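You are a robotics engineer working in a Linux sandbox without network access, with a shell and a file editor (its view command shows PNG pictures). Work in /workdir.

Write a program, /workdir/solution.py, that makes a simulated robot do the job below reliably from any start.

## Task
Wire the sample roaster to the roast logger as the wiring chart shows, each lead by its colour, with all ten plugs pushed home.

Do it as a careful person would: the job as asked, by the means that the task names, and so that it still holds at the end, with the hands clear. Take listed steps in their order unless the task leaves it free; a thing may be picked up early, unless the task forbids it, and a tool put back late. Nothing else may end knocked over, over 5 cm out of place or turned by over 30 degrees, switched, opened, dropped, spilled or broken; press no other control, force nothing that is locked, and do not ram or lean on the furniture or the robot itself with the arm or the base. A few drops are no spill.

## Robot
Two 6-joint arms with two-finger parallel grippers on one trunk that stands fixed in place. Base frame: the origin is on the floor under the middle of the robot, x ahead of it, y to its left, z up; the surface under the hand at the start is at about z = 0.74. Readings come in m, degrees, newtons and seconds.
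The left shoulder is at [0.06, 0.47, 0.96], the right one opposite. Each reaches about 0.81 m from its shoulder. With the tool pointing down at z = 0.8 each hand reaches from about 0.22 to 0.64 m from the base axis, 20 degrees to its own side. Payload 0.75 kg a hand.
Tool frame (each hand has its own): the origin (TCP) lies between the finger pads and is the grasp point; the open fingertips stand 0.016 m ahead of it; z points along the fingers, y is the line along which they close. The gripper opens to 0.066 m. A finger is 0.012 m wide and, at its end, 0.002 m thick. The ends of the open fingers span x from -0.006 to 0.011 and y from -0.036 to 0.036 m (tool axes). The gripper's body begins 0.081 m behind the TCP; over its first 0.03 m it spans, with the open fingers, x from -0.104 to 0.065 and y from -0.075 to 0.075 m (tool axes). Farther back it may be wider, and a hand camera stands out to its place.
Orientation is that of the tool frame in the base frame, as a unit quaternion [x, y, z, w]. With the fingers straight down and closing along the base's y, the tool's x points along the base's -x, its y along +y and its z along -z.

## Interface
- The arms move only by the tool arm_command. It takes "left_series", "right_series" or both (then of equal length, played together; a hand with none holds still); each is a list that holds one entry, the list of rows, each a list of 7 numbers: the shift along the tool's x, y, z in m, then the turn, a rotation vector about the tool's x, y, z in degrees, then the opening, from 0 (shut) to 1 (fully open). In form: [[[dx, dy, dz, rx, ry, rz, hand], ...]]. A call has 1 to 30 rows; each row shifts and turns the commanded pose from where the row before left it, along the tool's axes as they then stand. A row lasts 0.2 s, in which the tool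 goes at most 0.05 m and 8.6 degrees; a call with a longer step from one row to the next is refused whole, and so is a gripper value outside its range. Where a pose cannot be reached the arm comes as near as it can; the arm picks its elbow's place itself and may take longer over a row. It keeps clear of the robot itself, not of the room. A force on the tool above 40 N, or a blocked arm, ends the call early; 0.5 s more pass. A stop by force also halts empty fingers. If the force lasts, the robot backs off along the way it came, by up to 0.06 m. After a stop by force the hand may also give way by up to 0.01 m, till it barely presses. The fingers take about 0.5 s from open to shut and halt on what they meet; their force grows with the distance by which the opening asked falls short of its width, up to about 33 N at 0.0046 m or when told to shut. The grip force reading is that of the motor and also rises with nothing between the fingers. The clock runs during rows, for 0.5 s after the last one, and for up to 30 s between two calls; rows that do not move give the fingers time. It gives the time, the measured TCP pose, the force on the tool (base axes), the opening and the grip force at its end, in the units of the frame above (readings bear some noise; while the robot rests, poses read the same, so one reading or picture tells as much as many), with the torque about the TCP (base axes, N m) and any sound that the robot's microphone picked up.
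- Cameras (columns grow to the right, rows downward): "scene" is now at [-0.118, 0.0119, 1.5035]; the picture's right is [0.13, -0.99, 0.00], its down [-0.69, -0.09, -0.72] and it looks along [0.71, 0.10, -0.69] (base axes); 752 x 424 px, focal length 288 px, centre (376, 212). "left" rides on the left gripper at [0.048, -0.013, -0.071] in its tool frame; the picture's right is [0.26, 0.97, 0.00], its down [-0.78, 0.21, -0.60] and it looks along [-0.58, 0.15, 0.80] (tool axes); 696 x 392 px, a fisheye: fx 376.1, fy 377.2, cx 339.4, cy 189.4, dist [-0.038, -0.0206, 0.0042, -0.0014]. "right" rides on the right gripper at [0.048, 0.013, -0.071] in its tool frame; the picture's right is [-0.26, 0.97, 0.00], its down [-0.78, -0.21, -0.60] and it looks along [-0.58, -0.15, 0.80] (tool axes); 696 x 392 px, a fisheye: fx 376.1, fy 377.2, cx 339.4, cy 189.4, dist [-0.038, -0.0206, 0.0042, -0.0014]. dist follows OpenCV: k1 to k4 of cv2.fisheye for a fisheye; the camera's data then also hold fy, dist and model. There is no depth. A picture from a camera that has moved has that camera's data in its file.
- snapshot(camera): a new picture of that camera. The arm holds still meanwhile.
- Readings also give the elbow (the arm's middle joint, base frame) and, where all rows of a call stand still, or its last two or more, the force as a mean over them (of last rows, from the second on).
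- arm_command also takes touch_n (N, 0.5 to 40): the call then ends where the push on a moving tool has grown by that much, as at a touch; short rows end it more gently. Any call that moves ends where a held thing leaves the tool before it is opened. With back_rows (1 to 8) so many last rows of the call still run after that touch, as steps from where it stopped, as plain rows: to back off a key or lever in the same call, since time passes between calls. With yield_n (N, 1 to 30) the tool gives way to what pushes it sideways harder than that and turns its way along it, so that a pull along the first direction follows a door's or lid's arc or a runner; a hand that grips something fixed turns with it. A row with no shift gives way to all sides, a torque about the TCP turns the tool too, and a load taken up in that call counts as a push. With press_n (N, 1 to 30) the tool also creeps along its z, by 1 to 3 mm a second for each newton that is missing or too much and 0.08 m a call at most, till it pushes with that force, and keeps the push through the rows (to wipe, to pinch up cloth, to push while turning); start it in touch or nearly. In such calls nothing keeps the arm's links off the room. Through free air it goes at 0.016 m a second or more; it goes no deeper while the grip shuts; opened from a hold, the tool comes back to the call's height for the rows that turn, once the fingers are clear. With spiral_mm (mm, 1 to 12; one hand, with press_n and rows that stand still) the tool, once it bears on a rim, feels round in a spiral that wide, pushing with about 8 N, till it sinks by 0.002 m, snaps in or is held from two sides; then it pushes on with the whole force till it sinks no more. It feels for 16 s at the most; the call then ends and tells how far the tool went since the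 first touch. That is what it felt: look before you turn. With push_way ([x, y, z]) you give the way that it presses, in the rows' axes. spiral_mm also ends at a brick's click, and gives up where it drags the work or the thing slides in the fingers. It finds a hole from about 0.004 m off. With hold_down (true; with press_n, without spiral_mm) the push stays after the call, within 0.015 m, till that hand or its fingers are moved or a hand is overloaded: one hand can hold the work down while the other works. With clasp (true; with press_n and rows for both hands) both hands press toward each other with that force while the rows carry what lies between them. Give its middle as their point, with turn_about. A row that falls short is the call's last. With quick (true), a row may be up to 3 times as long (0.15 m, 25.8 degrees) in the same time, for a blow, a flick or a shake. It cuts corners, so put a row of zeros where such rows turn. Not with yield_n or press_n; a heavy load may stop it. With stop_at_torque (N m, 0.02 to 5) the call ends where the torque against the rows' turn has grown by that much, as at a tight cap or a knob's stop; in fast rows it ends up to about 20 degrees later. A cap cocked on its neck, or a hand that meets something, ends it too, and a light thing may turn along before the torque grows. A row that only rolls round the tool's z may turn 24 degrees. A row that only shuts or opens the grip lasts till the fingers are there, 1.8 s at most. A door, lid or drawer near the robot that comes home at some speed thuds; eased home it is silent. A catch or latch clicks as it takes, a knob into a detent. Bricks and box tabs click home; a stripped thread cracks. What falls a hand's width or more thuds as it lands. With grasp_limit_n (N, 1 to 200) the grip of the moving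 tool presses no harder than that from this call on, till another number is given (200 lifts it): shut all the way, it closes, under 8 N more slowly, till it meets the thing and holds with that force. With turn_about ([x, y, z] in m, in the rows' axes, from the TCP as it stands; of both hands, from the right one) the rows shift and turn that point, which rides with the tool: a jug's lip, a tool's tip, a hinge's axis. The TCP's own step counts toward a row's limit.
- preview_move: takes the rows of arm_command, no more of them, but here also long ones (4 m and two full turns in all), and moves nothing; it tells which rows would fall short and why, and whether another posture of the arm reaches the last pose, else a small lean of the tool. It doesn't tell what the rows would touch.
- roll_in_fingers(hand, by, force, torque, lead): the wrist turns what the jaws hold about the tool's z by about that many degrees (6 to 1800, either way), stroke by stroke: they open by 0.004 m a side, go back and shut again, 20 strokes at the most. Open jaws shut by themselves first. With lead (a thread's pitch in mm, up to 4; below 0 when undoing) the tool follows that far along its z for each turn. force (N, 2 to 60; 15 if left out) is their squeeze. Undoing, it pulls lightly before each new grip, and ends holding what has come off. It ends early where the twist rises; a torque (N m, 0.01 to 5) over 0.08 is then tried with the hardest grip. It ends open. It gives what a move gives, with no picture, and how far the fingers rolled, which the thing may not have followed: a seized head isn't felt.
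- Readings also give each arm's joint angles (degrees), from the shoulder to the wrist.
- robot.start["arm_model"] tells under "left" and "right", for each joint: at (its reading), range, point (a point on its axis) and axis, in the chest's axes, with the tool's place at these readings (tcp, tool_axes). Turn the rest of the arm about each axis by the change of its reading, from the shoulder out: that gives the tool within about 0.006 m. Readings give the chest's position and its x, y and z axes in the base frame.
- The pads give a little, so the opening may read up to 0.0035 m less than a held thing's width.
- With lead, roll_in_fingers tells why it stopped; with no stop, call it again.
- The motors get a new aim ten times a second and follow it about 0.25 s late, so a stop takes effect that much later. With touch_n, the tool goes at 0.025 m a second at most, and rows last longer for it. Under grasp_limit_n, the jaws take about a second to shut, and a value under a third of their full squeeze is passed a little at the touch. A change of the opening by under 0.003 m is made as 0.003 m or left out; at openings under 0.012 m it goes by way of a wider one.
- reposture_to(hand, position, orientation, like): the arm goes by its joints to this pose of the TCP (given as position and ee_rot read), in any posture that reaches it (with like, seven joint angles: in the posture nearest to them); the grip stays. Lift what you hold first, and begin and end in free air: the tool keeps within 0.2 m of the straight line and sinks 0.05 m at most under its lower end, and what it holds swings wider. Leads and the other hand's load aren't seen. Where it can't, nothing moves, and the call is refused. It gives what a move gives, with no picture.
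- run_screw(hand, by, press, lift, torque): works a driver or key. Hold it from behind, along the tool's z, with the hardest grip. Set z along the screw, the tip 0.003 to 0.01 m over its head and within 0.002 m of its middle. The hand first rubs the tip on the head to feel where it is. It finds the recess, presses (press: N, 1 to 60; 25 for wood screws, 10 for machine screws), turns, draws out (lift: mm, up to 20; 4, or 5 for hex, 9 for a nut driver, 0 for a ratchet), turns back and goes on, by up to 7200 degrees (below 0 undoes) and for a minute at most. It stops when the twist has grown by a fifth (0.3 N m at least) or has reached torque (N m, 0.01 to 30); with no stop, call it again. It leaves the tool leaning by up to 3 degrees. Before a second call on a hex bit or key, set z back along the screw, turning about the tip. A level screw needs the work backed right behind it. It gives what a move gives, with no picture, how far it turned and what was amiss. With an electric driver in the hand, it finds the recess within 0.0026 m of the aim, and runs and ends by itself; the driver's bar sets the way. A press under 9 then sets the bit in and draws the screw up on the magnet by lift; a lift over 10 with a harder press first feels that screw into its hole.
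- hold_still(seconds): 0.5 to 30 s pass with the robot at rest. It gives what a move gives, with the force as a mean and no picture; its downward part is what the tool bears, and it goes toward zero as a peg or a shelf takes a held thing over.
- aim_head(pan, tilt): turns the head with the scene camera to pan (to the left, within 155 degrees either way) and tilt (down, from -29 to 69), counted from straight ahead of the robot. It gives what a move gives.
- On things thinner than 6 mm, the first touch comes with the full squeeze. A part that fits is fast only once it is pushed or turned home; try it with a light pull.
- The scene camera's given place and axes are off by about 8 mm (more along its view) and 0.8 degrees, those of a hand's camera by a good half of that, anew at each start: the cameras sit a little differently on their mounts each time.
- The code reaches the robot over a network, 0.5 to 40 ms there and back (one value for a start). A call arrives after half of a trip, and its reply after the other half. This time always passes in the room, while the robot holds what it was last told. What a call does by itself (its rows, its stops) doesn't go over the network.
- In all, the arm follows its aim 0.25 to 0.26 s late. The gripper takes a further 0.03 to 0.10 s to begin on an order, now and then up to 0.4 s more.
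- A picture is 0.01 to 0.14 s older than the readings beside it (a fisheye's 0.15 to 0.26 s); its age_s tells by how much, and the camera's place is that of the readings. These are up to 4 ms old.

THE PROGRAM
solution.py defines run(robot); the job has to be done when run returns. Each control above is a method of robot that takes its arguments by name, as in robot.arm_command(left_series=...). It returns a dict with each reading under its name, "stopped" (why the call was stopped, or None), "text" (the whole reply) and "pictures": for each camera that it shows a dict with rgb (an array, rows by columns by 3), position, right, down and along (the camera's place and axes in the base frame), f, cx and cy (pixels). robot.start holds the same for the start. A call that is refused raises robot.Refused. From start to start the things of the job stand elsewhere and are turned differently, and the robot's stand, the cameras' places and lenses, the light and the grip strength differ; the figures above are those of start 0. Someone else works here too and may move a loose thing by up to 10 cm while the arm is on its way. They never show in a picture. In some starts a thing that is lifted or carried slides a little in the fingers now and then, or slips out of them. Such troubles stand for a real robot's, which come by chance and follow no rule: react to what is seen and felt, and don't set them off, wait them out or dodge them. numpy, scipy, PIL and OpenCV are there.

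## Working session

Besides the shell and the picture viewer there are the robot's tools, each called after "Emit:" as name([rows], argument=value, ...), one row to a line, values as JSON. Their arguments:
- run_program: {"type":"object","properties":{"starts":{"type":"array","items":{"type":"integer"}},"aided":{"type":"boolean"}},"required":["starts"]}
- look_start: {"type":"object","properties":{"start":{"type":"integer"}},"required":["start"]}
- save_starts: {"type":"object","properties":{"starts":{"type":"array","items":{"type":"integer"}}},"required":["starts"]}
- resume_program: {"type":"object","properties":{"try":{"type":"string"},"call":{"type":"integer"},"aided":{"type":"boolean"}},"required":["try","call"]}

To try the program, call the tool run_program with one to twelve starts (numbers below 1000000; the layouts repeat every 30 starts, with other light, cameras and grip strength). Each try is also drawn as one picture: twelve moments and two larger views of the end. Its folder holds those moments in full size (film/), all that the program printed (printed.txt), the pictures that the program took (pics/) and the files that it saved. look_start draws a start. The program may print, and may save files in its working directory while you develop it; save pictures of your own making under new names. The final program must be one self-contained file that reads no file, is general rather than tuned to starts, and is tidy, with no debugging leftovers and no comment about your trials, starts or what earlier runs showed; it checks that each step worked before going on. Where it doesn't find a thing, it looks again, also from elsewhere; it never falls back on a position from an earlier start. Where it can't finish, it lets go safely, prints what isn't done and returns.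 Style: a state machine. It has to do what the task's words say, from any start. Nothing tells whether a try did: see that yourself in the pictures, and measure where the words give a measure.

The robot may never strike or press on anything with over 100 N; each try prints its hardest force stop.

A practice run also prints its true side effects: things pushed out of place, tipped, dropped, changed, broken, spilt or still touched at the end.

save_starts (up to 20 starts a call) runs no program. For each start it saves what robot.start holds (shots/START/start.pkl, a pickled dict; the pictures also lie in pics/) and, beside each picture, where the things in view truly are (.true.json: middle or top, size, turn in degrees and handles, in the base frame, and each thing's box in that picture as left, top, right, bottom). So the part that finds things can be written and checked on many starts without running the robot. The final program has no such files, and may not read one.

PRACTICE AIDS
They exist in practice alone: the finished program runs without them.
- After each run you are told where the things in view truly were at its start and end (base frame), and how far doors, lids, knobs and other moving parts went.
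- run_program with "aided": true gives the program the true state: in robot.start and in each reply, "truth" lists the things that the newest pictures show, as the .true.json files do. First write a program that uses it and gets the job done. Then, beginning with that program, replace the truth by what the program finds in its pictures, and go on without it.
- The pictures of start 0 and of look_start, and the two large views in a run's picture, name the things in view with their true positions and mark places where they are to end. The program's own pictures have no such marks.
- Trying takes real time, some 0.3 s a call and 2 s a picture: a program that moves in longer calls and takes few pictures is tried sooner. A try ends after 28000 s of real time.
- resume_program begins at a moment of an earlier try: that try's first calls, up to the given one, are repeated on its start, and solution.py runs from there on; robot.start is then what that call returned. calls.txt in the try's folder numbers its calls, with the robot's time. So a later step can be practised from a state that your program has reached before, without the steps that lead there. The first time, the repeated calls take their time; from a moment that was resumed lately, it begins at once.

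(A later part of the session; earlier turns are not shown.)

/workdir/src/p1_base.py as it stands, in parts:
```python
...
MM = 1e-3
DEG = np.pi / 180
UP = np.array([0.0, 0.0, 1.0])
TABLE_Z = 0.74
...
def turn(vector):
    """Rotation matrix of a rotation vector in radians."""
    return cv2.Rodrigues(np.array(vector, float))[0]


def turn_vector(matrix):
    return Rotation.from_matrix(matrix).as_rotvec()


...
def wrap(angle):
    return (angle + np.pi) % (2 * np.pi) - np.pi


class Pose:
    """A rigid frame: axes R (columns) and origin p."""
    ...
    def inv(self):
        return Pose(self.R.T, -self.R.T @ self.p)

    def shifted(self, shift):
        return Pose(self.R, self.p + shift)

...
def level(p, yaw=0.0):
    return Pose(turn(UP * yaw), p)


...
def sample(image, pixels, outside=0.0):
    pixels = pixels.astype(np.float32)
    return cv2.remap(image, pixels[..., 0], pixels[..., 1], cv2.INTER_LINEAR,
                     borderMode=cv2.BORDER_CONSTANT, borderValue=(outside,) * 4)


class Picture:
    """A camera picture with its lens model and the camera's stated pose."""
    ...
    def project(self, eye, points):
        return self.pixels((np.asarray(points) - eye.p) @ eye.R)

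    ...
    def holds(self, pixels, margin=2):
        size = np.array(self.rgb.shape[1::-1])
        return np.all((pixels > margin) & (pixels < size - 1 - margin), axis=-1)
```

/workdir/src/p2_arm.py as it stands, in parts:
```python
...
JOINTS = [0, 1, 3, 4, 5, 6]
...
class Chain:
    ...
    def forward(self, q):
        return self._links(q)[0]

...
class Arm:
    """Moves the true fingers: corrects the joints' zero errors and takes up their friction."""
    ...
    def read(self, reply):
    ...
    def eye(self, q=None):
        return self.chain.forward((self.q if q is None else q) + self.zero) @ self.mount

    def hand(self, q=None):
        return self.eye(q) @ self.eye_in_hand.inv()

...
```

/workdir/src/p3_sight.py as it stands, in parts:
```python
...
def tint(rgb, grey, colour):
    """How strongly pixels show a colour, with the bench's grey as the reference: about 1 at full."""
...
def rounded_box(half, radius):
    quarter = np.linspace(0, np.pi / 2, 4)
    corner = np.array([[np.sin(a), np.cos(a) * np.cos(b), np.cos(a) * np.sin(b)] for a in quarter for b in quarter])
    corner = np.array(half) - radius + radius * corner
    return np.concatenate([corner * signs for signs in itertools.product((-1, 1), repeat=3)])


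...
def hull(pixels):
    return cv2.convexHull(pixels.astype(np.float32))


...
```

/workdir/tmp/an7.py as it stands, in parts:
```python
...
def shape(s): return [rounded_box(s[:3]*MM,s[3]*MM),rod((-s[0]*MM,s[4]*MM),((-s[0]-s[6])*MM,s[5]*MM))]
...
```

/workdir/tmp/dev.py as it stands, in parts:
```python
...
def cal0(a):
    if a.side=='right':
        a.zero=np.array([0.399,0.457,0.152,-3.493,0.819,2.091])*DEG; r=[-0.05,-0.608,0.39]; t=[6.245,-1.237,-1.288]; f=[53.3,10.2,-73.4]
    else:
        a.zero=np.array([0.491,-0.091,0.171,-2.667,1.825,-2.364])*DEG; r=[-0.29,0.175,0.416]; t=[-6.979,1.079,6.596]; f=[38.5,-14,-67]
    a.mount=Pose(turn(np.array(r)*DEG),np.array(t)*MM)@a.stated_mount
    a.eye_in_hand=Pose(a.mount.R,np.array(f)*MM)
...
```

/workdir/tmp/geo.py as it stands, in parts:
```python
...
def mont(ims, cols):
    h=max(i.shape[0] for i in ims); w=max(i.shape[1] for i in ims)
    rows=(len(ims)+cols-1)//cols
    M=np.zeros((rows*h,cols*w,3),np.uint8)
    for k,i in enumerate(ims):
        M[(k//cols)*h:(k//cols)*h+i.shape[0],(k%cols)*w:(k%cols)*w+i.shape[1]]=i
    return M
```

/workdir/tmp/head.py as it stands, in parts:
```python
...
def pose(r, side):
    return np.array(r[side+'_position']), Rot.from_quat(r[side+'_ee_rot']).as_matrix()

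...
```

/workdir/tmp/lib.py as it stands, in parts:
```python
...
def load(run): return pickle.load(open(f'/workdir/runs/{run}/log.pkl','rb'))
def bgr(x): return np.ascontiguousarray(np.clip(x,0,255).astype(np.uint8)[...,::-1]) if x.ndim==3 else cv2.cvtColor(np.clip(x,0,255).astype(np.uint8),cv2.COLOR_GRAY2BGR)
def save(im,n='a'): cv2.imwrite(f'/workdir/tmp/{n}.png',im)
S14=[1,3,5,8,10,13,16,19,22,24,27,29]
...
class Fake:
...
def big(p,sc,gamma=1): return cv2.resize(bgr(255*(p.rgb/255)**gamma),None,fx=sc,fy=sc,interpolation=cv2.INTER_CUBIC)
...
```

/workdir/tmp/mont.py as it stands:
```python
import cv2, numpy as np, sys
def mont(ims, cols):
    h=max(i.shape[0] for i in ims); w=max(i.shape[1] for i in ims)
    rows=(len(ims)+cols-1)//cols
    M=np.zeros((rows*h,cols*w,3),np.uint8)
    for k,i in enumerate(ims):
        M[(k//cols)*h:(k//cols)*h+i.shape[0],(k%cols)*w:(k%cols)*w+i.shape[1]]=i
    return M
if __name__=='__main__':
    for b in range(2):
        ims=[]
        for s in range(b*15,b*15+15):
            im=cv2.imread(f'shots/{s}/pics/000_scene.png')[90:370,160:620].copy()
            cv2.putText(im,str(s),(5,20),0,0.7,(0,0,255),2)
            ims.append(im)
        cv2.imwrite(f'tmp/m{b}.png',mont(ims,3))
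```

```bash
cd /workdir/tmp; cat > an9.py <<'EOF'
from lib import *
for runs in (('006_start0','007_start0','005_start0','011_start0'),):
  for side in ('right','left'):
    A=[];b=[];rows=[]
    for run in runs:
      D=load(run); a=Arm(Fake(D),side)
      for l in D['log']:
        if l['cam']!=side: continue
        r=l['read']; p=Picture(l['pic'])
        T=Pose(Rotation.from_quat(r[side+'_ee_rot']).as_matrix(), r[side+'_position'])
        q=np.radians(r[side+'_joint angles'])[JOINTS]; Fq=a.chain.forward(q)
        m=T.inv()@p.pose; m2=Fq.inv()@p.pose
        rows.append(np.r_[m.p*1e3,turn_vector(m.R@a.stated_mount.R.T)/DEG,m2.p*1e3,(Fq.p-T.p)*1e3,q/DEG])
        A.append(np.c_[T.R,np.eye(3)]); b.append(p.pose.p-T.p)
    rows=np.array(rows); print(side,a.stated_mount.p*1e3); print(rows[::3]); print(rows.std(0)[:12])
    x=np.linalg.lstsq(np.concatenate(A),np.concatenate(b),rcond=None)[0]; print(x*1e3,(np.concatenate(A)@x-np.concatenate(b)).std()*1e3)
EOF
python an9.py
```

```text
right [ 48.44  11.89 -71.39]
[[ 48.44  11.78 -71.66   0.04  -0.07  -0.07  47.9   11.1  -71.7   -0.5    0.76  -0.28  58.8   67.7   22.7  -23.    72.1   58.5 ]
 [ 48.13  11.71 -71.35   0.02  -0.02  -0.1   48.38  11.07 -70.94   0.11   0.78   0.46  50.4   39.1   81.3  -29.1   47.3   70.9 ]
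 [ 48.45  11.68 -71.66   0.03  -0.    -0.08  48.01  11.36 -71.38  -0.56   0.44  -0.07  50.1   36.1   86.   -33.6   42.3   69.9 ]
 [ 48.14  11.31 -71.65   0.04   0.05   0.01  47.98  11.07 -71.51  -0.24   0.24  -0.06  56.5   48.    63.2  -33.3   57.4   75.4 ]
 [ 48.29  11.51 -71.34   0.02  -0.14  -0.06  48.49  11.46 -71.53   0.34   0.04   0.12  50.5   31.7   94.   -39.7   39.1   76.7 ]
 [ 48.77  12.28 -72.11  -0.03  -0.08   0.03  48.83  11.79 -71.8   -0.43   0.42   0.22  71.2   15.    99.5  -28.4   43.6   55.7 ]
 [ 48.15  11.49 -71.41   0.06  -0.08  -0.01  47.83  11.23 -71.37  -0.14   0.32   0.03  50.7   20.8  101.9  -19.    55.2   85.8 ]
 [ 49.23  12.19 -71.69   0.07  -0.21  -0.02  49.52  12.05 -71.6    0.25   0.23   0.3   57.9   24.4  100.1   -5.    39.7   17.  ]
 [ 48.55  11.83 -71.43   0.05  -0.07   0.02  47.89  11.29 -71.58  -0.59   0.54  -0.4   65.1   41.5   56.5  -19.7   73.5   68.8 ]
 [ 46.81  12.08 -70.48   0.2   -0.07  -0.04  46.5   12.54 -70.66  -0.43   0.13  -0.13  61.7   60.7   43.6   -8.5  101.2  154.3 ]
 [ 46.94  11.8  -70.51   0.09   0.    -0.17  46.65  12.14 -70.34  -0.17   0.39  -0.07  61.7   64.5   43.6   -8.2   97.6  155.2 ]
 [ 48.18  11.8  -71.25  -0.02  -0.07  -0.05  48.66  11.21 -70.91   0.36   0.71   0.6   55.6   45.3   61.   -23.4   60.7   65.  ]
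 [ 48.34  11.68 -71.43   0.05  -0.08  -0.08  48.3   11.7  -71.81   0.12  -0.13  -0.34  55.6   45.6   60.6  -23.4   61.    65.1 ]
 [ 48.25  11.71 -72.15  -0.05  -0.09  -0.    47.45  11.51 -72.14  -0.7    0.52  -0.26  54.    46.8   71.2  -24.3   30.3   78.4 ]
 [ 48.23  11.74 -71.9    0.08  -0.01  -0.04  48.11  11.49 -72.1   -0.05   0.29  -0.18  50.9   57.7   53.4  -13.4   38.1   64.4 ]]
[0.63 0.26 0.4  0.06 0.05 0.06 0.73 0.4  0.52 0.3  0.24 0.39]
[ 47.9   12.71 -70.95  -0.68  -1.06   0.38] 0.17975322798123589
left [ 48.78 -13.33 -70.42]
[[ 49.25 -13.09 -70.83   0.12  -0.05   0.09  49.51 -13.35 -70.64   0.15   0.23   0.4   39.7   18.7  112.6  -44.5   31.5   77.8 ]
 [ 48.76 -13.13 -70.69   0.12  -0.05  -0.02  49.03 -13.42 -70.46   0.18   0.33   0.43  40.5   28.    95.7  -27.3   38.8   59.3 ]
 [ 48.92 -13.24 -70.87   0.14  -0.     0.05  48.67 -13.92 -71.13  -0.15   0.67  -0.42  29.7   16.9  120.5  -43.3   22.8   68.9 ]
 [ 48.6  -13.14 -70.95   0.07   0.05   0.01  48.84 -13.63 -71.15   0.2    0.59  -0.14  47.3   34.    88.9  -32.4   43.7   72.8 ]
 [ 48.56 -13.17 -70.55   0.04   0.01   0.01  48.92 -13.71 -70.82   0.37   0.71  -0.11  33.7   25.6  104.5  -28.3   32.3   58.1 ]
 [ 48.75 -12.85 -70.82   0.06  -0.05   0.01  49.04 -13.46 -70.57   0.15   0.62   0.38  33.9    8.4  124.8  -18.8   36.2   57.9 ]
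 [ 48.72 -13.52 -70.62   0.09   0.07  -0.05  48.58 -13.71 -70.55  -0.24   0.34  -0.1   16.4   -6.1  149.4   -4.    23.4   10.6 ]
 [ 49.01 -13.17 -70.7    0.    -0.09   0.06  48.92 -13.38 -70.77  -0.1    0.23  -0.02  28.6    1.7  115.    -9.3   56.6   53.8 ]
 [ 48.65 -12.96 -70.58   0.03   0.     0.1   49.06 -13.62 -70.71   0.44   0.66   0.02  53.    22.    98.1  -14.6   52.9   64.1 ]
 [ 47.92 -13.41 -70.24   0.29   0.05  -0.07  47.81 -13.78 -69.77   0.39   0.41   0.26  30.5    1.1  115.8   52.4   50.1  -90.4 ]
 [ 48.98 -13.17 -70.91   0.06  -0.06   0.04  48.85 -13.16 -70.91  -0.05  -0.02   0.06  39.    19.4  107.7  -26.7   36.1   58.5 ]
 [ 48.44 -13.41 -71.     0.06  -0.04  -0.03  49.03 -13.64 -70.76   0.46   0.31   0.56  39.1   19.4  107.6  -26.9   36.2   58.6 ]]
[0.41 0.19 0.25 0.08 0.05 0.05 0.49 0.2  0.37 0.29 0.2  0.33]
[ 48.01 -12.6  -70.82  -0.74  -0.6   -0.38] 0.15935282637705786
```

```bash
cd /workdir; cat > src/p4_things.py <<'EOF'
# ---------------------------------------------------------------- the things of the job

SOCKETS = {"roaster": ("BEAN", "AIR", "INLET", "FAN", "DRUM"), "logger": ("T1", "T2", "T3", "M1", "M2")}
COLOURS = ("yellow", "green", "white", "blue", "red")
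PIN_LENGTH = {"yellow": 14 * MM, "green": 14 * MM, "white": 14 * MM, "blue": 10 * MM, "red": 10 * MM}

# A device's frame is at its middle socket with x into the face; a plug's is in its body with x along the pin.
SOCKET_Z = TABLE_Z + 42 * MM
SOCKET_PLACES = np.array([[0, y * MM, 0] for y in (100, 50, 0, -50, -100)])
DISC_RADIUS = 9 * MM
FACE_HALF_WIDTH = 132.5 * MM
PLUG_Z = TABLE_Z + 7 * MM
PLUG_NOSE = 14 * MM
PLUG = [rounded_box([PLUG_NOSE, 7 * MM, 7 * MM], 2.9 * MM), rod((-PLUG_NOSE, 4.05 * MM), (-24.5 * MM, 2.7 * MM))]
CORD_STUB = rod((-24 * MM, 2.1 * MM), (-42 * MM, 2.1 * MM))


def grid(xs, ys, zs):
    return np.squeeze(np.stack(np.meshgrid(xs, ys, zs, indexing="ij"), -1))


def bench_grey(picture, eye, points):
    pixels = picture.project(eye, points)
    return np.median(sample(picture.rgb, pixels)[picture.holds(pixels)], axis=0) + 1


def peaks(score, apart, least):
    """Indices of the local maxima above least, the highest first."""
    tops = np.argwhere((score == cv2.dilate(score, np.ones((apart, apart), np.uint8))) & (score > least))
    kept = []
    for top in sorted(map(tuple, tops), key=lambda top: -score[top]):
        if all(np.hypot(*np.subtract(top, other)) > apart / 2 for other in kept):
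            kept.append(top)
    return kept


def find_devices(picture):
    """Rough frames of the roaster and the logger from their fronts' lower edges, or None."""
    cell = 3 * MM
    points = grid(np.arange(0.3, 0.85, cell), np.arange(-0.7, 0.7, cell), TABLE_Z)
    top = sample(picture.rgb, picture.project(picture.pose, points))
    grey = bench_grey(picture, picture.pose, grid(np.arange(0.25, 0.5, 0.01), np.arange(-0.3, 0.3, 0.01), TABLE_Z))
    patch = grid(np.arange(-35, 36) * cell, np.arange(-60, 61) * cell, 0)
    devices, allowed = {}, True
    for name, colour in (("roaster", "roaster"), ("logger", "white")):
        shown = np.clip(2 * tint(top, grey, colour), 0, 1).astype(np.float32)
        best = (0.5, None)
        for yaw in np.arange(-20, 21) * DEG:
            deep, wide, _ = np.moveaxis(np.abs(patch @ turn(UP * yaw) - [15 * MM, 0, 0]), -1, 0)
            inside = (deep < 15 * MM) & (wide < FACE_HALF_WIDTH)
            round_it = (deep < 35 * MM) & (wide < FACE_HALF_WIDTH + 15 * MM) & ~inside
            round_it &= (patch @ turn(UP * yaw))[..., 0] < 30 * MM
            score = cv2.filter2D(shown, -1, inside / inside.sum() - round_it / round_it.sum()) * allowed
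            if score.max() > best[0]:
                best = (score.max(), level([*points.reshape(-1, 3)[score.argmax(), :2], SOCKET_Z], yaw))
        if best[1] is None:
            return None
        devices[name] = best[1]
        beside = np.abs(best[1].inv()(points))
        allowed = (beside[..., 0] < 0.1) & (beside[..., 1] > 2 * FACE_HALF_WIDTH) & (beside[..., 1] < 0.5)
    return devices


def spot_plugs(picture, eye, shown, points, cell):
    """Plugs lying on the bench among a grid of points: (score, frame), the likeliest first."""
    top = np.clip(1.4 * sample(shown, picture.project(eye, points)), 0, 1)
    size = int(round(6 * MM / cell)) * 2 + 1
    reach, shift = int(45 * MM / cell), int(6 * MM / cell)
    padded, found = np.pad(top, reach + shift), []
    for row, column in peaks(cv2.blur(top, (size, size)), int(30 * MM / cell) | 1, 0.45)[:6]:
        window = padded[row:row + 2 * (reach + shift) + 1, column:column + 2 * (reach + shift) + 1]
        middle, best = points[row, column], (0, None)
        for yaw in np.arange(0, 360, 5) * DEG:
            frame, masks = level([*middle[:2], PLUG_Z], yaw), []
            for body in (*PLUG, CORD_STUB):
                rays = frame(body) - eye.p
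                flat = eye.p + rays * (middle[2] - eye.p[2]) / rays[:, 2:] - middle
                corners = np.round(hull(flat[:, 1::-1] / cell + reach) * 16).astype(np.int32)
                masks.append(cv2.fillConvexPoly(np.zeros((2 * reach + 1,) * 2, np.uint8), corners, 1, shift=4) > 0)
            body, tail = masks[0], (masks[1] | masks[2]) & ~masks[0]
            rim = (cv2.dilate(body.astype(np.uint8), np.ones((size, size))) > 0) & ~body & ~tail
            kernel = 0.75 * body / body.sum() + 0.25 * tail / max(tail.sum(), 1) - rim / rim.sum()
            score = cv2.matchTemplate(window, kernel.astype(np.float32), cv2.TM_CCORR)
            if score.max() > best[0]:
                offset = (np.array(np.unravel_index(score.argmax(), score.shape)) - shift) * cell
                best = (float(score.max()), frame.shifted([*offset, 0]))
        if best[1] is not None:
            found.append(best)
    return sorted(found, key=lambda item: -item[0])
EOF
cat > tmp/an10.py <<'EOF'
from lib import *
import time
ims=[]
for s in S14:
    D=load(f'014_start{s}'); l=D['log'][0]; p=Picture(l['pic']); t0=time.time()
    dev=find_devices(p); print(s,[(d.p[:2]*1000,round(d.yaw/DEG)) for d in dev.values()],round(time.time()-t0,2))
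    grey = bench_grey(p, p.pose, grid(np.arange(0.25, 0.5, 0.01), np.arange(-0.3, 0.3, 0.01), TABLE_Z))
    mask=np.ones(p.rgb.shape[:2],np.uint8)
    for d in dev.values():
        cv2.fillConvexPoly(mask,np.round(hull(p.project(p.pose,d(grid([-.004,.2],[-.14,.14],[-.042,.3]).reshape(-1,3))))).astype(np.int32),0)
    pts=grid(np.arange(0.19,0.68,0.002),np.arange(-0.56,0.64,0.002),PLUG_Z+.003); out=[]
    for c in COLOURS:
        F=spot_plugs(p,p.pose,(tint(p.rgb,grey,c)*mask).astype(np.float32),pts,0.002)
        T=[t for t in l['truth'] if t['name']==c+' plug']
        txt=''
        for sc,f in F:
            t=min(T,key=lambda t:np.linalg.norm(f.p-t['centre'])); e=(f.p-t['centre'])*1000
            ty=t['yaw']+(90 if t['centre'][1]>0.05 else -90)
            txt+=f' {sc:.2f}[{e[0]:.0f},{e[1]:.0f},{wrap(f.yaw-ty*DEG)/DEG:.0f}]'
        out.append(c[0]+txt)
    print('    ',' | '.join(out),round(time.time()-t0,2))
EOF
cd tmp; python an10.py
```

```text
Traceback (most recent call last):
  File "/workdir/tmp/an10.py", line 6, in <module>
    dev=find_devices(p); print(s,[(d.p[:2]*1000,round(d.yaw/DEG)) for d in dev.values()],round(time.time()-t0,2))
                                                                           ^^^^^^^^^^
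AttributeError: 'NoneType' object has no attribute 'values'
```

```bash
cd /workdir/tmp; cat > an11.py <<'EOF'
from lib import *
ims=[]
for s in S14[:4]:
    D=load(f'014_start{s}'); l=D['log'][0]; picture=Picture(l['pic'])
    cell = 3 * MM
    points = grid(np.arange(0.3, 0.85, cell), np.arange(-0.7, 0.7, cell), TABLE_Z)
    top = sample(picture.rgb, picture.project(picture.pose, points))
    grey = bench_grey(picture, picture.pose, grid(np.arange(0.25, 0.5, 0.01), np.arange(-0.3, 0.3, 0.01), TABLE_Z))
    ims+=[bgr(top)[::-1,::-1],bgr(255*tint(top,grey,'roaster'))[::-1,::-1],bgr(255*tint(top,grey,'white'))[::-1,::-1]]
save(mont(ims,3))
EOF
python an11.py
```

```text
(no output)
```

View /workdir/tmp/a.png

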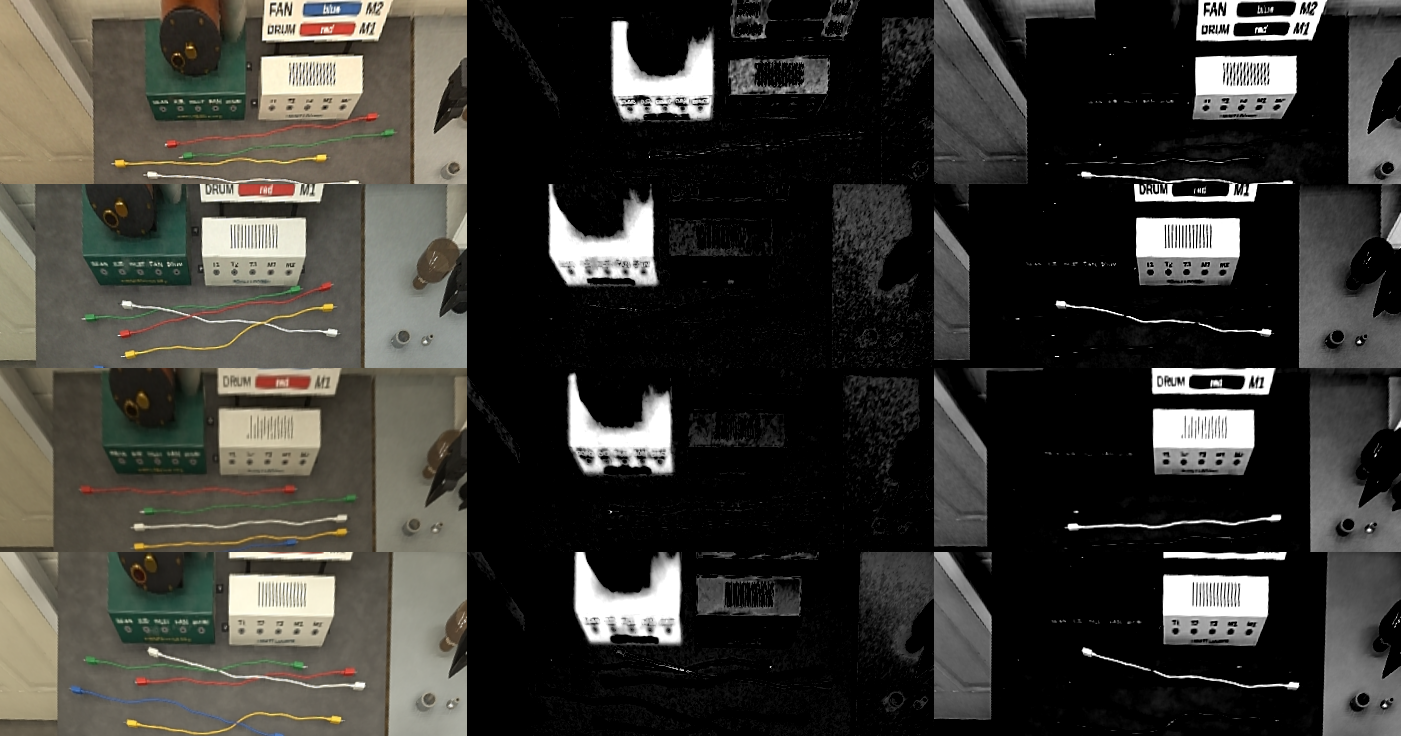

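```bash
cd /workdir; python - <<'EOF'
s=open('src/p4_things.py').read()
old=s[s.index("    for name, colour in ((\"roaster\""):s.index("            if score.max() > best[0]:\n                best = (score.max(), level(")]
new='''    for name in SOCKETS:
        shown, best = face_tint(top, grey, name), (0.3, None)
        for yaw in np.arange(-20, 21) * DEG:
            deep, wide, _ = np.moveaxis(patch @ turn(UP * yaw), -1, 0)
            inside = (deep >= 0) & (deep < 50 * MM) & (np.abs(wide) < FACE_HALF_WIDTH)
            round_it = (deep > -20 * MM) & (deep < 25 * MM) & (np.abs(wide) < FACE_HALF_WIDTH + 20 * MM) & ~inside
            score = cv2.filter2D(shown, -1, inside / inside.sum() - round_it / round_it.sum()) * allowed
'''
s=s.replace(old,new)
s=s.replace('''def find_devices(''','''def face_tint(rgb, grey, device):
    """1 where pixels have the colour of a device's front."""
    shown = tint(rgb, grey, "white") if device == "logger" else tint(rgb, grey, device) * (rgb[..., 0] < 0.8 * grey[0])
    return np.clip(2.5 * shown, 0, 1).astype(np.float32)


def find_devices(''')
open('src/p4_things.py','w').write(s)
EOF
cd tmp; python an10.py
```

```text
1 [(array([486.,  98.]), 1), (array([ 492., -214.]), 1)] 0.48
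     y 0.60[0,1,-1] 0.58[5,7,4] 0.34[0,-55,-176] 0.31[2,-85,-176] 0.29[0,-193,174] 0.29[0,-247,-6] | g 0.62[6,7,4] 0.61[4,3,-1] | w 0.76[6,7,3] 0.68[2,0,-2] 0.44[94,-185,-77] 0.43[122,-185,103] 0.27[268,214,128] 0.25[314,244,128] | b 0.64[1,2,-1] 0.60[6,4,4] 0.30[10,244,-176] | r 0.63[7,5,3] 0.62[2,5,-2] 0.31[-23,241,8] 0.31[-29,263,-172] 0.30[36,-295,-172] 0.29[-23,129,-172] 1.63
3 [(array([543., 263.]), 1), (array([546., -49.]), -1)] 0.38
     y 0.70[3,17,-3] 0.67[5,8,2] 0.40[11,-27,177] 0.36[-51,236,32] 0.36[-17,110,-163] 0.35[25,-125,-18] | g 0.68[7,19,0] 0.62[6,9,3] 0.37[-6,59,-177] 0.30[7,-93,175] 0.29[-14,107,178] 0.29[39,-277,175] | w 0.75[5,8,2] 0.74[6,16,-3] 0.29[158,306,137] 0.29[128,298,122] 0.23[-29,-98,-78] 0.23[3,-98,102] | b 0.71[3,21,0] 0.66[2,6,5] | r 0.71[5,20,-3] 0.66[7,6,-2] 0.34[49,-150,177] 0.32[67,-210,-8] 0.32[41,-104,-3] 0.31[69,-240,172] 1.68
5 [(array([528., 215.]), 1), (array([531., -97.]), 0)] 0.47
     y 0.64[-8,21,1] 0.63[-4,18,-4] 0.41[-4,-34,-179] 0.38[4,-240,1] 0.36[6,-266,-179] 0.35[-30,299,11] | g 0.60[-4,18,-4] 0.59[-9,21,1] | w 0.82[-7,22,2] 0.80[-7,18,-3] 0.28[239,292,122] 0.25[-13,-90,97] 0.24[-69,-90,-88] 0.03[3,-142,-18] | b 0.67[-9,17,-2] 0.63[-5,22,-2] 0.43[-3,-18,178] 0.33[29,-264,178] 0.33[-43,241,3] 0.33[-17,127,173] | r 0.58[-6,17,5] 0.57[-4,23,-5] 0.32[-6,261,-180] 0.31[-8,-131,-5] 0.30[-12,-171,5] 0.29[-2,-87,-175] 1.65
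8 [(array([567., 188.]), 1), (array([ 570., -124.]), -1)] 0.38
     y 0.68[29,2,-3] 0.67[19,-12,-3] 0.40[19,-56,177] 0.37[17,-78,-178] 0.37[9,-120,177] 0.35[1,-234,17] | g 0.62[40,5,-5] 0.61[29,-11,4] 0.32[21,203,-156] 0.30[20,-261,-5] 0.30[16,-277,175] 0.29[26,-195,5] | w 0.82[24,-16,3] 0.72[37,-2,-5] 0.35[135,294,-75] 0.25[-2,-114,103] 0.25[-32,-114,-82] 0.25[36,-114,103] | b 0.65[20,-8,1] 0.64[36,9,0] 0.41[26,-31,175] 0.36[64,142,-9] 0.35[38,66,-19] 0.32[4,-197,15] | r 0.65[27,-19,3] 0.65[35,2,-3] 0.34[29,-238,177] 0.34[27,-210,-3] 0.32[37,-84,-178] 0.31[9,115,-12] 1.74
10 [(array([564., 302.]), 1), (array([567., -16.]), -1)] 0.4
     y 0.72[21,-4,4] 0.70[27,5,-4] 0.42[17,-59,-179] 0.41[13,-101,1] 0.41[11,-127,-179] 0.40[-7,-243,-4] | g 0.69[22,-5,4] 0.65[30,5,-3] 0.37[-12,-279,-63] 0.33[48,265,-31] 0.31[50,-67,167] 0.30[50,-121,-23] | w 0.81[25,-5,2] 0.79[31,4,-3] 0.51[151,332,-78] 0.15[-45,-229,52] 0.05[-85,-143,97] 0.04[-91,-155,-13] | b 0.64[20,-5,0] 0.60[25,9,-2] 0.30[24,105,175] | r 0.65[29,9,-3] 0.65[24,-7,2] 0.38[29,-45,-178] 0.36[15,-201,-3] 0.36[17,-235,-3] 0.35[15,-259,177] 1.62
13 [(array([537., 197.]), 1), (array([ 543., -118.]), 0)] 0.43
     y 0.60[5,-5,1] 0.59[3,-2,-4] 0.33[-11,87,-169] 0.33[7,-84,-179] 0.33[-11,157,171] 0.32[-13,127,-9] | g 0.61[5,-3,2] 0.55[5,2,-1] 0.28[33,227,-168] | w 0.80[6,-3,4] 0.80[5,0,-6] 0.35[137,298,-91] 0.32[181,318,-61] 0.27[79,298,84] 0.06[141,394,-1] | b 0.64[5,-6,0] 0.63[3,2,-1] 0.32[-9,-130,9] 0.32[-13,-250,164] 0.31[-7,-170,14] 0.30[-3,-216,-11] | r 0.68[5,1,-7] 0.60[5,-7,3] 0.33[17,-93,3] 0.32[19,-107,-2] 0.32[-21,173,-7] 0.31[-37,279,8] 1.88
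16 [(array([528., 194.]), -1), (array([ 528., -124.]), 0)] 0.45
     y 0.54[1,-3,-8] 0.49[-11,-4,-3] 0.35[-9,34,177] 0.29[-5,-85,-178] | g 0.58[-13,-5,6] 0.53[-3,-6,-4] | w 0.71[-11,-4,2] 0.69[2,-5,-3] 0.31[-163,-306,97] 0.30[-109,-306,97] 0.07[-133,-348,-28] 0.01[-95,-338,162] | b 0.58[-11,-4,3] 0.55[-2,2,-2] 0.24[227,164,3] | r 0.63[-2,-4,-9] 0.62[-14,-4,-4] 0.33[-8,56,-179] 0.32[-8,88,-174] 0.31[20,240,6] 0.29[18,214,1] 1.52
19 [(array([537., 209.]), 1), (array([ 546., -103.]), 0)] 0.43
     y 0.64[5,3,1] 0.62[1,13,1] 0.38[-1,-41,-179] 0.34[1,-69,-174] 0.34[-1,87,6] 0.33[-1,-137,-9] | g 0.58[4,15,-1] 0.56[10,6,9] | w 0.81[7,5,1] 0.74[3,11,-2] 0.30[247,339,-92] 0.28[313,385,-57] 0.27[231,341,123] 0.25[-89,-65,-99] | b 0.61[2,16,-3] 0.57[5,1,7] | r 0.66[3,14,0] 0.59[7,2,3] 0.30[19,-206,-5] 0.29[11,-74,-175] 0.28[-17,202,173] 0.28[-17,188,-7] 1.46
22 [(array([531., 242.]), -1), (array([537., -73.]), 0)] 0.48
     y 0.66[-2,-6,4] 0.65[1,-12,-3] 0.39[-4,48,179] 0.39[-7,-236,172] 0.38[-5,-196,-3] 0.37[1,-148,-8] | g 0.63[-4,-5,3] 0.60[-1,-13,-2] 0.30[2,163,8] 0.30[-2,203,-172] 0.30[0,77,173] 0.29[2,111,-177] | w 0.81[-3,-6,2] 0.78[1,-10,-3] 0.27[51,-160,102] 0.27[-21,-158,102] 0.26[7,-158,102] 0.05[25,-196,12] | b 0.69[-4,-7,5] 0.57[0,-8,0] 0.41[-10,39,-180] 0.33[-10,107,10] 0.32[-10,75,175] 0.31[-28,195,-175] | r 0.69[-4,-8,2] 0.64[0,-8,-3] 0.36[-44,-238,-48] 0.35[-6,-180,132] 0.33[16,-142,-48] 0.33[-24,216,2] 2.02
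24 [(array([534., 140.]), 1), (array([ 543., -172.]), 1)] 0.52
     y 0.70[0,-9,1] 0.65[10,-11,2] 0.40[12,33,-178] 0.34[10,75,-168] 0.31[12,149,7] 0.31[30,249,177] | g 0.66[7,-6,6] 0.63[-3,-10,-4] 0.32[-1,50,-179] | w 0.77[9,-9,2] 0.70[-1,-11,-2] 0.24[-59,-203,102] 0.24[-93,-203,-83] 0.23[-85,-239,-73] 0.22[-25,-203,92] | b 0.69[7,-11,4] 0.67[-2,-9,-1] 0.32[3,61,179] 0.32[7,103,174] | r 0.70[8,-12,2] 0.66[-1,-8,-2] 0.33[-10,116,-163] 0.33[-8,218,12] 0.33[-14,252,2] 0.33[-11,-202,-37] 1.83
27 [(array([558., 215.]), -1), (array([ 552., -103.]), -1)] 0.42
     y 0.28[6,21,-0] | g 0.60[14,17,2] 0.58[28,20,-6] | w 0.84[10,18,-0] 0.71[21,18,-5] 0.37[385,270,90] 0.33[52,-118,-100] 0.30[134,-118,90] 0.26[172,-118,90] | b 0.61[11,15,3] 0.61[24,23,0] 0.29[29,245,-2] 0.29[27,173,178] | r 0.55[26,18,-7] 0.53[9,14,1] 1.3
29 [(array([549., 101.]), -1), (array([ 552., -211.]), -1)] 0.45
     y 0.62[15,7,4] 0.60[20,12,-1] 0.34[38,-92,179] 0.34[60,-258,-1] 0.34[50,-194,-1] 0.33[-25,213,169] | g 0.55[10,9,-1] 0.53[21,7,-6] 0.29[10,111,179] 0.29[11,-139,-176] 0.28[10,81,-1] 0.27[17,-285,174] | w 0.82[10,11,3] 0.77[17,9,-2] 0.36[30,-127,-87] 0.35[385,293,-57] 0.33[-32,-127,-82] 0.32[355,275,118] | b 0.66[11,8,4] 0.64[18,12,-1] 0.34[-3,94,174] 0.33[-11,246,164] 0.33[-13,218,-16] 0.33[16,-54,174] | r 0.62[13,5,1] 0.62[17,10,-4] 0.38[1,51,-179] 0.32[-31,153,171] 0.31[-35,219,1] 0.31[55,-176,-4] 2.08
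```

```bash
cd /workdir/tmp; cat > an12.py <<'EOF'
from lib import *
D=load('005_start0')
print([(i,l['cam'],l.get('tag')) for i,l in enumerate(D['log'])])
ims=[]
for i,l in enumerate(D['log']):
    if i<10: continue
    im=bgr(l['pic']['rgb'].astype(float)); im=im if l['cam']=='scene' else np.ascontiguousarray(im[::-1,::-1]); im=cv2.resize(im,(464,261),interpolation=cv2.INTER_AREA)
    cv2.putText(im,str(i),(5,20),0,0.7,(0,0,255),2); ims.append(im)
save(mont(ims,4))
EOF
python an12.py
```

```text
[(0, 'left', 'side'), (1, 'left', 'back'), (2, 'scene', ''), (3, 'left', 'back'), (4, 'left', 'front'), (5, 'right', 'fingers'), (6, 'right', 'fingers'), (7, 'right', 'fingers'), (8, 'right', 'fingers'), (9, 'right', 'fingers'), (10, 'left', 'fingers'), (11, 'left', 'fingers'), (12, 'left', 'fingers'), (13, 'left', 'fingers'), (14, 'left', 'fingers')]
```

View /workdir/tmp/a.png

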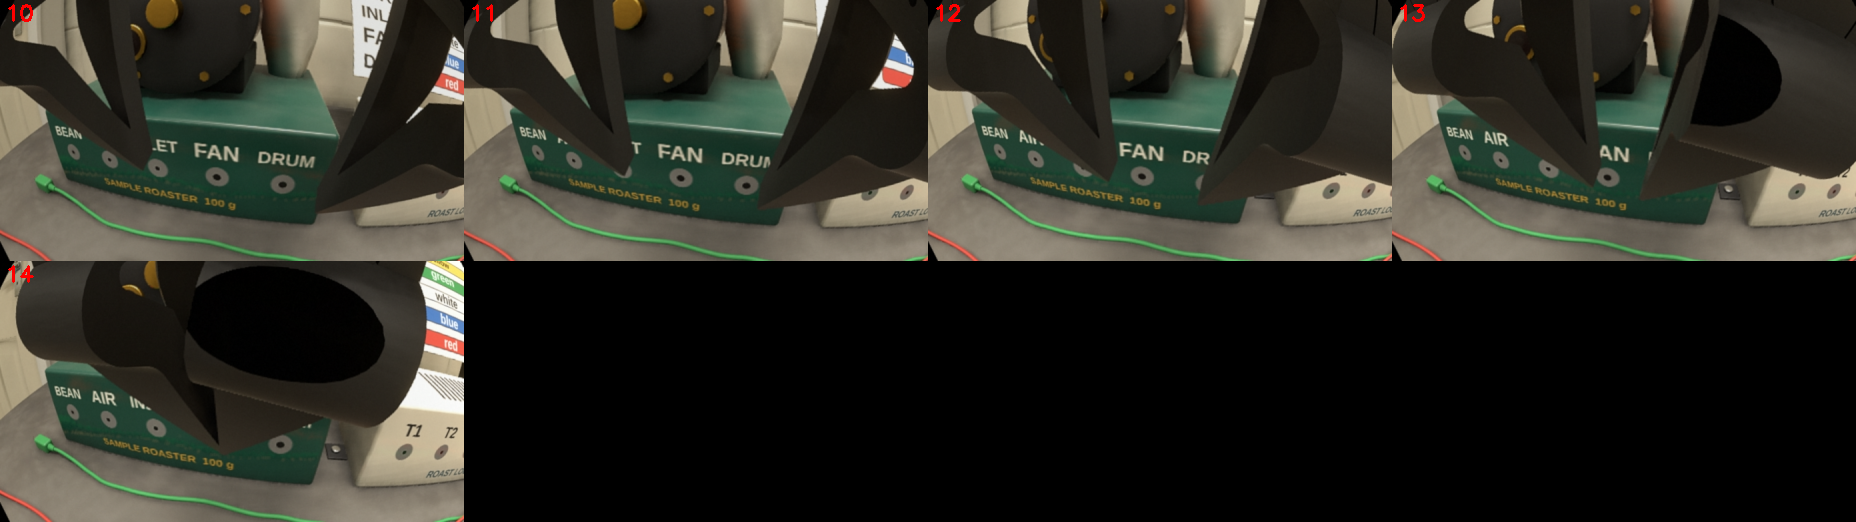

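```bash
cd /workdir/tmp; cat > an12.py <<'EOF'
from lib import *
D=load('005_start0'); A={s:Arm(Fake(D),s) for s in ('left','right')}
for a in A.values(): cal0(a)
def boxlines(im,p,eye,fr,lo,hi,sc,col):
    C=grid(*zip(lo,hi)).reshape(-1,3)*MM
    for i in range(8):
        for b in (1,2,4):
            if not i&b:
                P=p.project(eye,fr(np.linspace(C[i],C[i|b],12)))
                cv2.polylines(im,[np.round((P+.5)*sc).astype(np.int32)],False,col,1,cv2.LINE_AA)
HB=[((-10,-20,-45),(10,20,16)),((-22,-45,-81),(22,45,-45)),((-22,-75,-111),(22,75,-81)),((22,-25,-105),(70,38,-62)),((-104,-25,-165),(-20,25,-108)),((-35,-35,-215),(35,35,-105))]
ims=[]
for i in (0,1,3,4):
    l=D['log'][i]; p=Picture(l['pic'])
    for a in A.values(): a.read(l['read'])
    im=big(p,1.3,0.6)
    for lo,hi in HB: boxlines(im,p,A['left'].eye(),A['right'].hand(),lo,hi,1.3,(0,0,255))
    ims.append(np.ascontiguousarray(im[::-1,::-1]))
ro=level([0.535,0.303,0.782]); lg=level([0.5367,-0.023,0.782])
RB=[((0,-133,-42),(200,133,43)),((25,-60,43),(200,90,200)),((40,-40,200),(200,70,290))]
for run,i in (('005_start0',10),('005_start0',2)):
    l=load(run)['log'][i]; p=Picture(l['pic']); A['left'].read(l['read']); eye=p.pose if l['cam']=='scene' else A['left'].eye()
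    sc=1.3 if l['cam']!='scene' else 3
    im=big(p,sc,0.7)
    for lo,hi in RB: boxlines(im,p,eye,ro,lo,hi,sc,(0,0,255))
    ims.append(np.ascontiguousarray(im[::-1,::-1]) if sc<2 else im[250:760,700:1600])
save(mont(ims,2))
EOF
python an12.py
```

```text
(no output)
```

View /workdir/tmp/a.png

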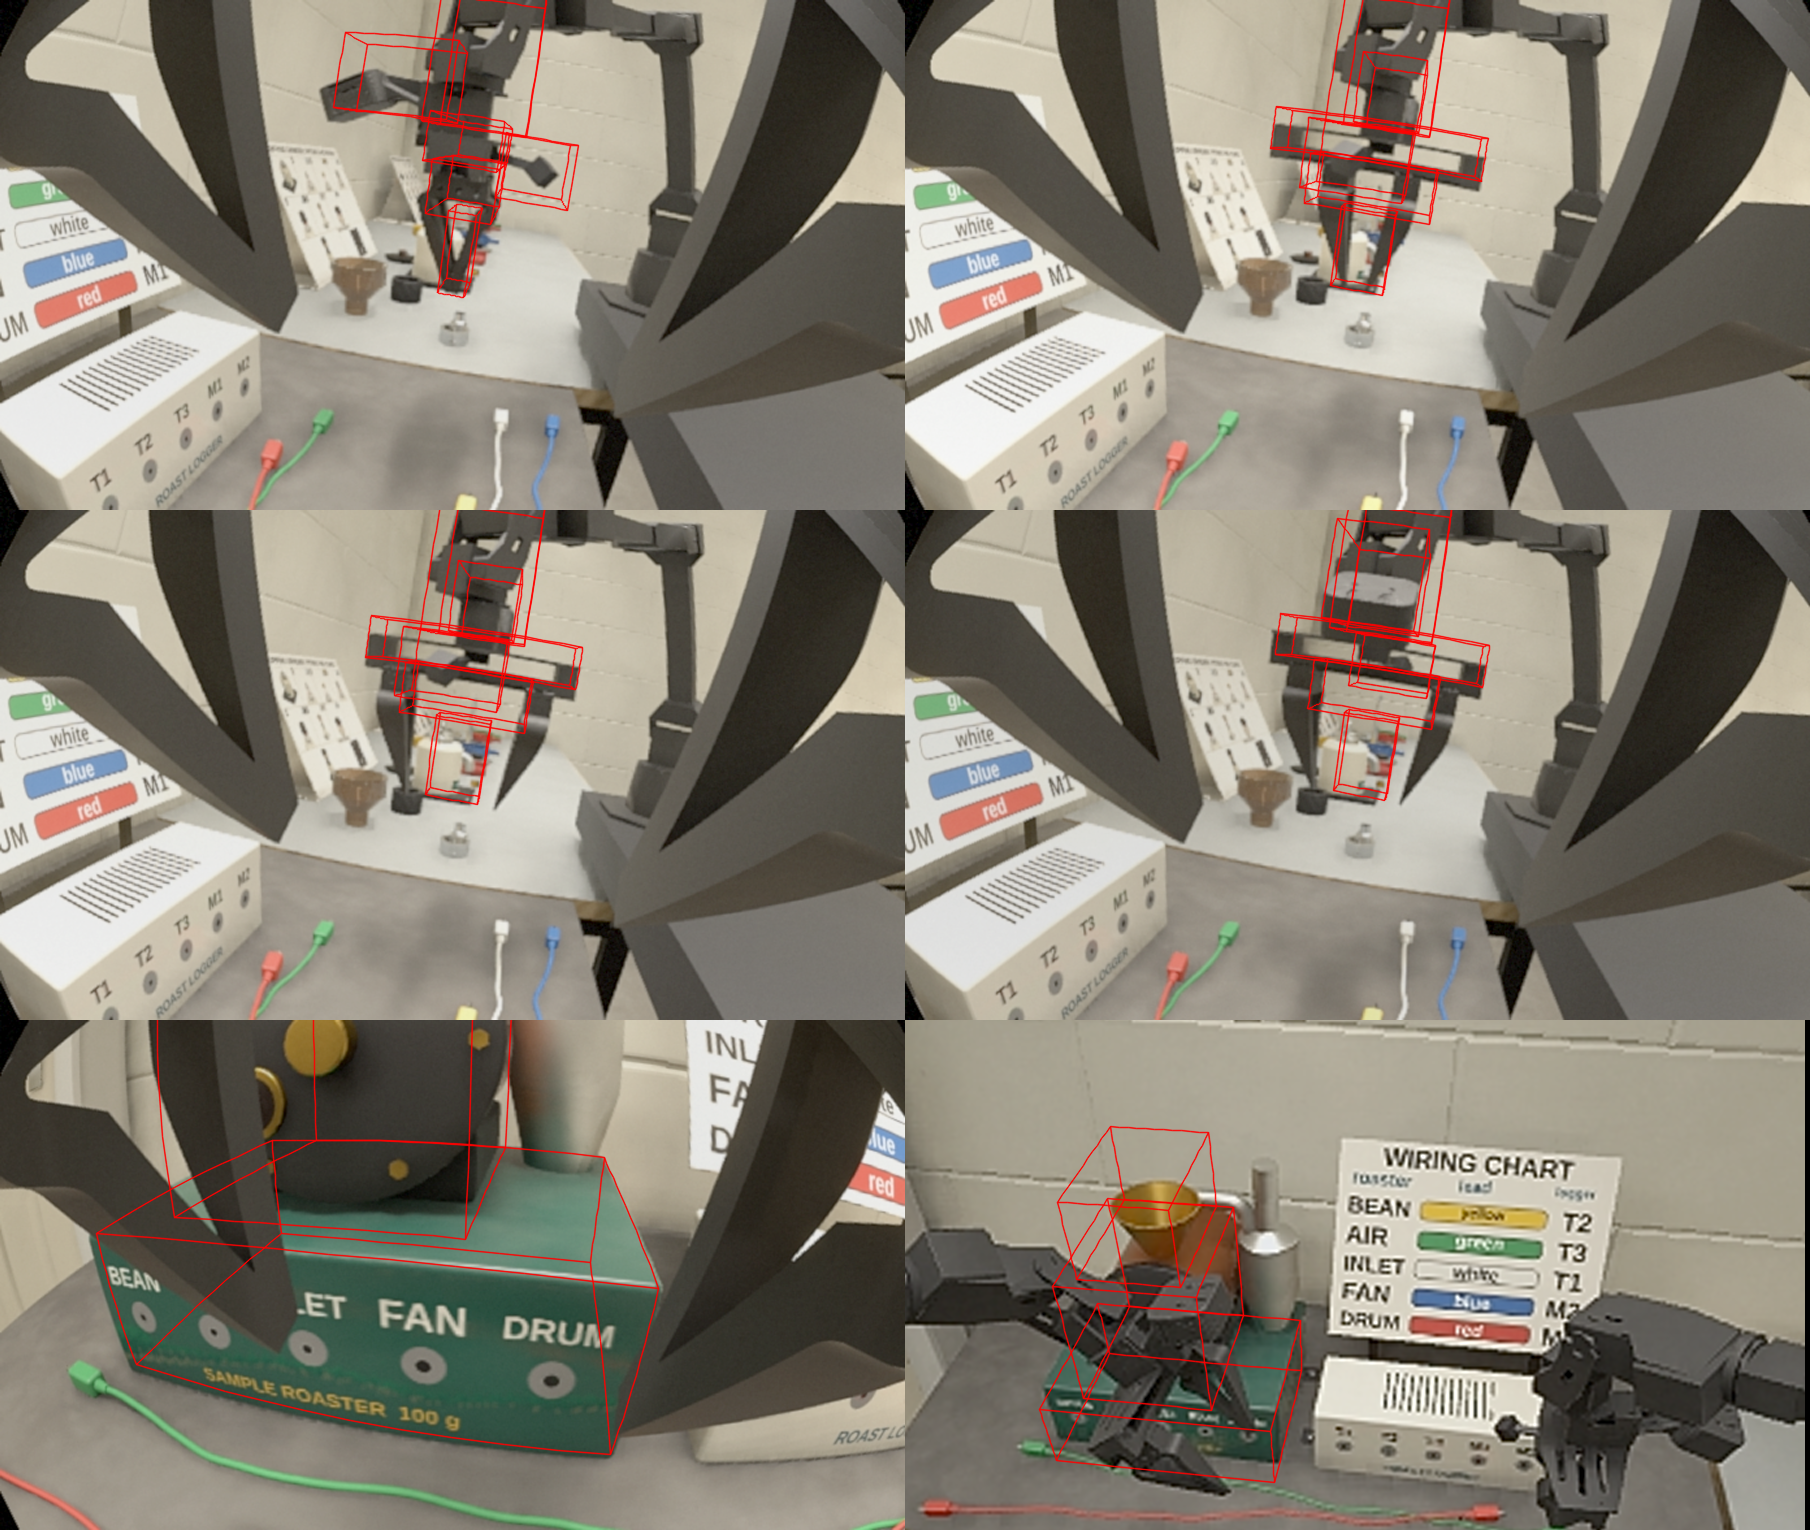

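```bash
cd /workdir/tmp; cat > an13.py <<'EOF'
from lib import *
D=load('005_start0'); A={s:Arm(Fake(D),s) for s in ('left','right')}
for a in A.values(): cal0(a)
ims=[]
for run,i,side in (('005_start0',0,'left'),('007_start0',0,'right'),('007_start0',3,'right'),('014_start13',0,None),('014_start24',0,None),('005_start0',2,None)):
    l=load(run)['log'][i]; p=Picture(l['pic'])
    if side: A[side].read(l['read'])
    eye=A[side].eye() if side else p.pose
    im=big(p,1.2,0.5)
    for (x,z),col in (((0.16,0.833),(0,0,255)),((0.175,0.80),(0,255,0)),((0.2,0.74),(255,0,0))):
        P=np.linspace([x,-.6,z],[x,.6,z],60); P=P[((P-eye.p)@eye.R)[:,2]>0.02]
        cv2.polylines(im,[np.round((p.project(eye,P)+.5)*1.2).astype(np.int32)],False,col,1,cv2.LINE_AA)
    ims.append(np.ascontiguousarray(im[::-1,::-1]) if side else im)
save(mont(ims,2))
EOF
python an13.py
```

```text
(no output)
```

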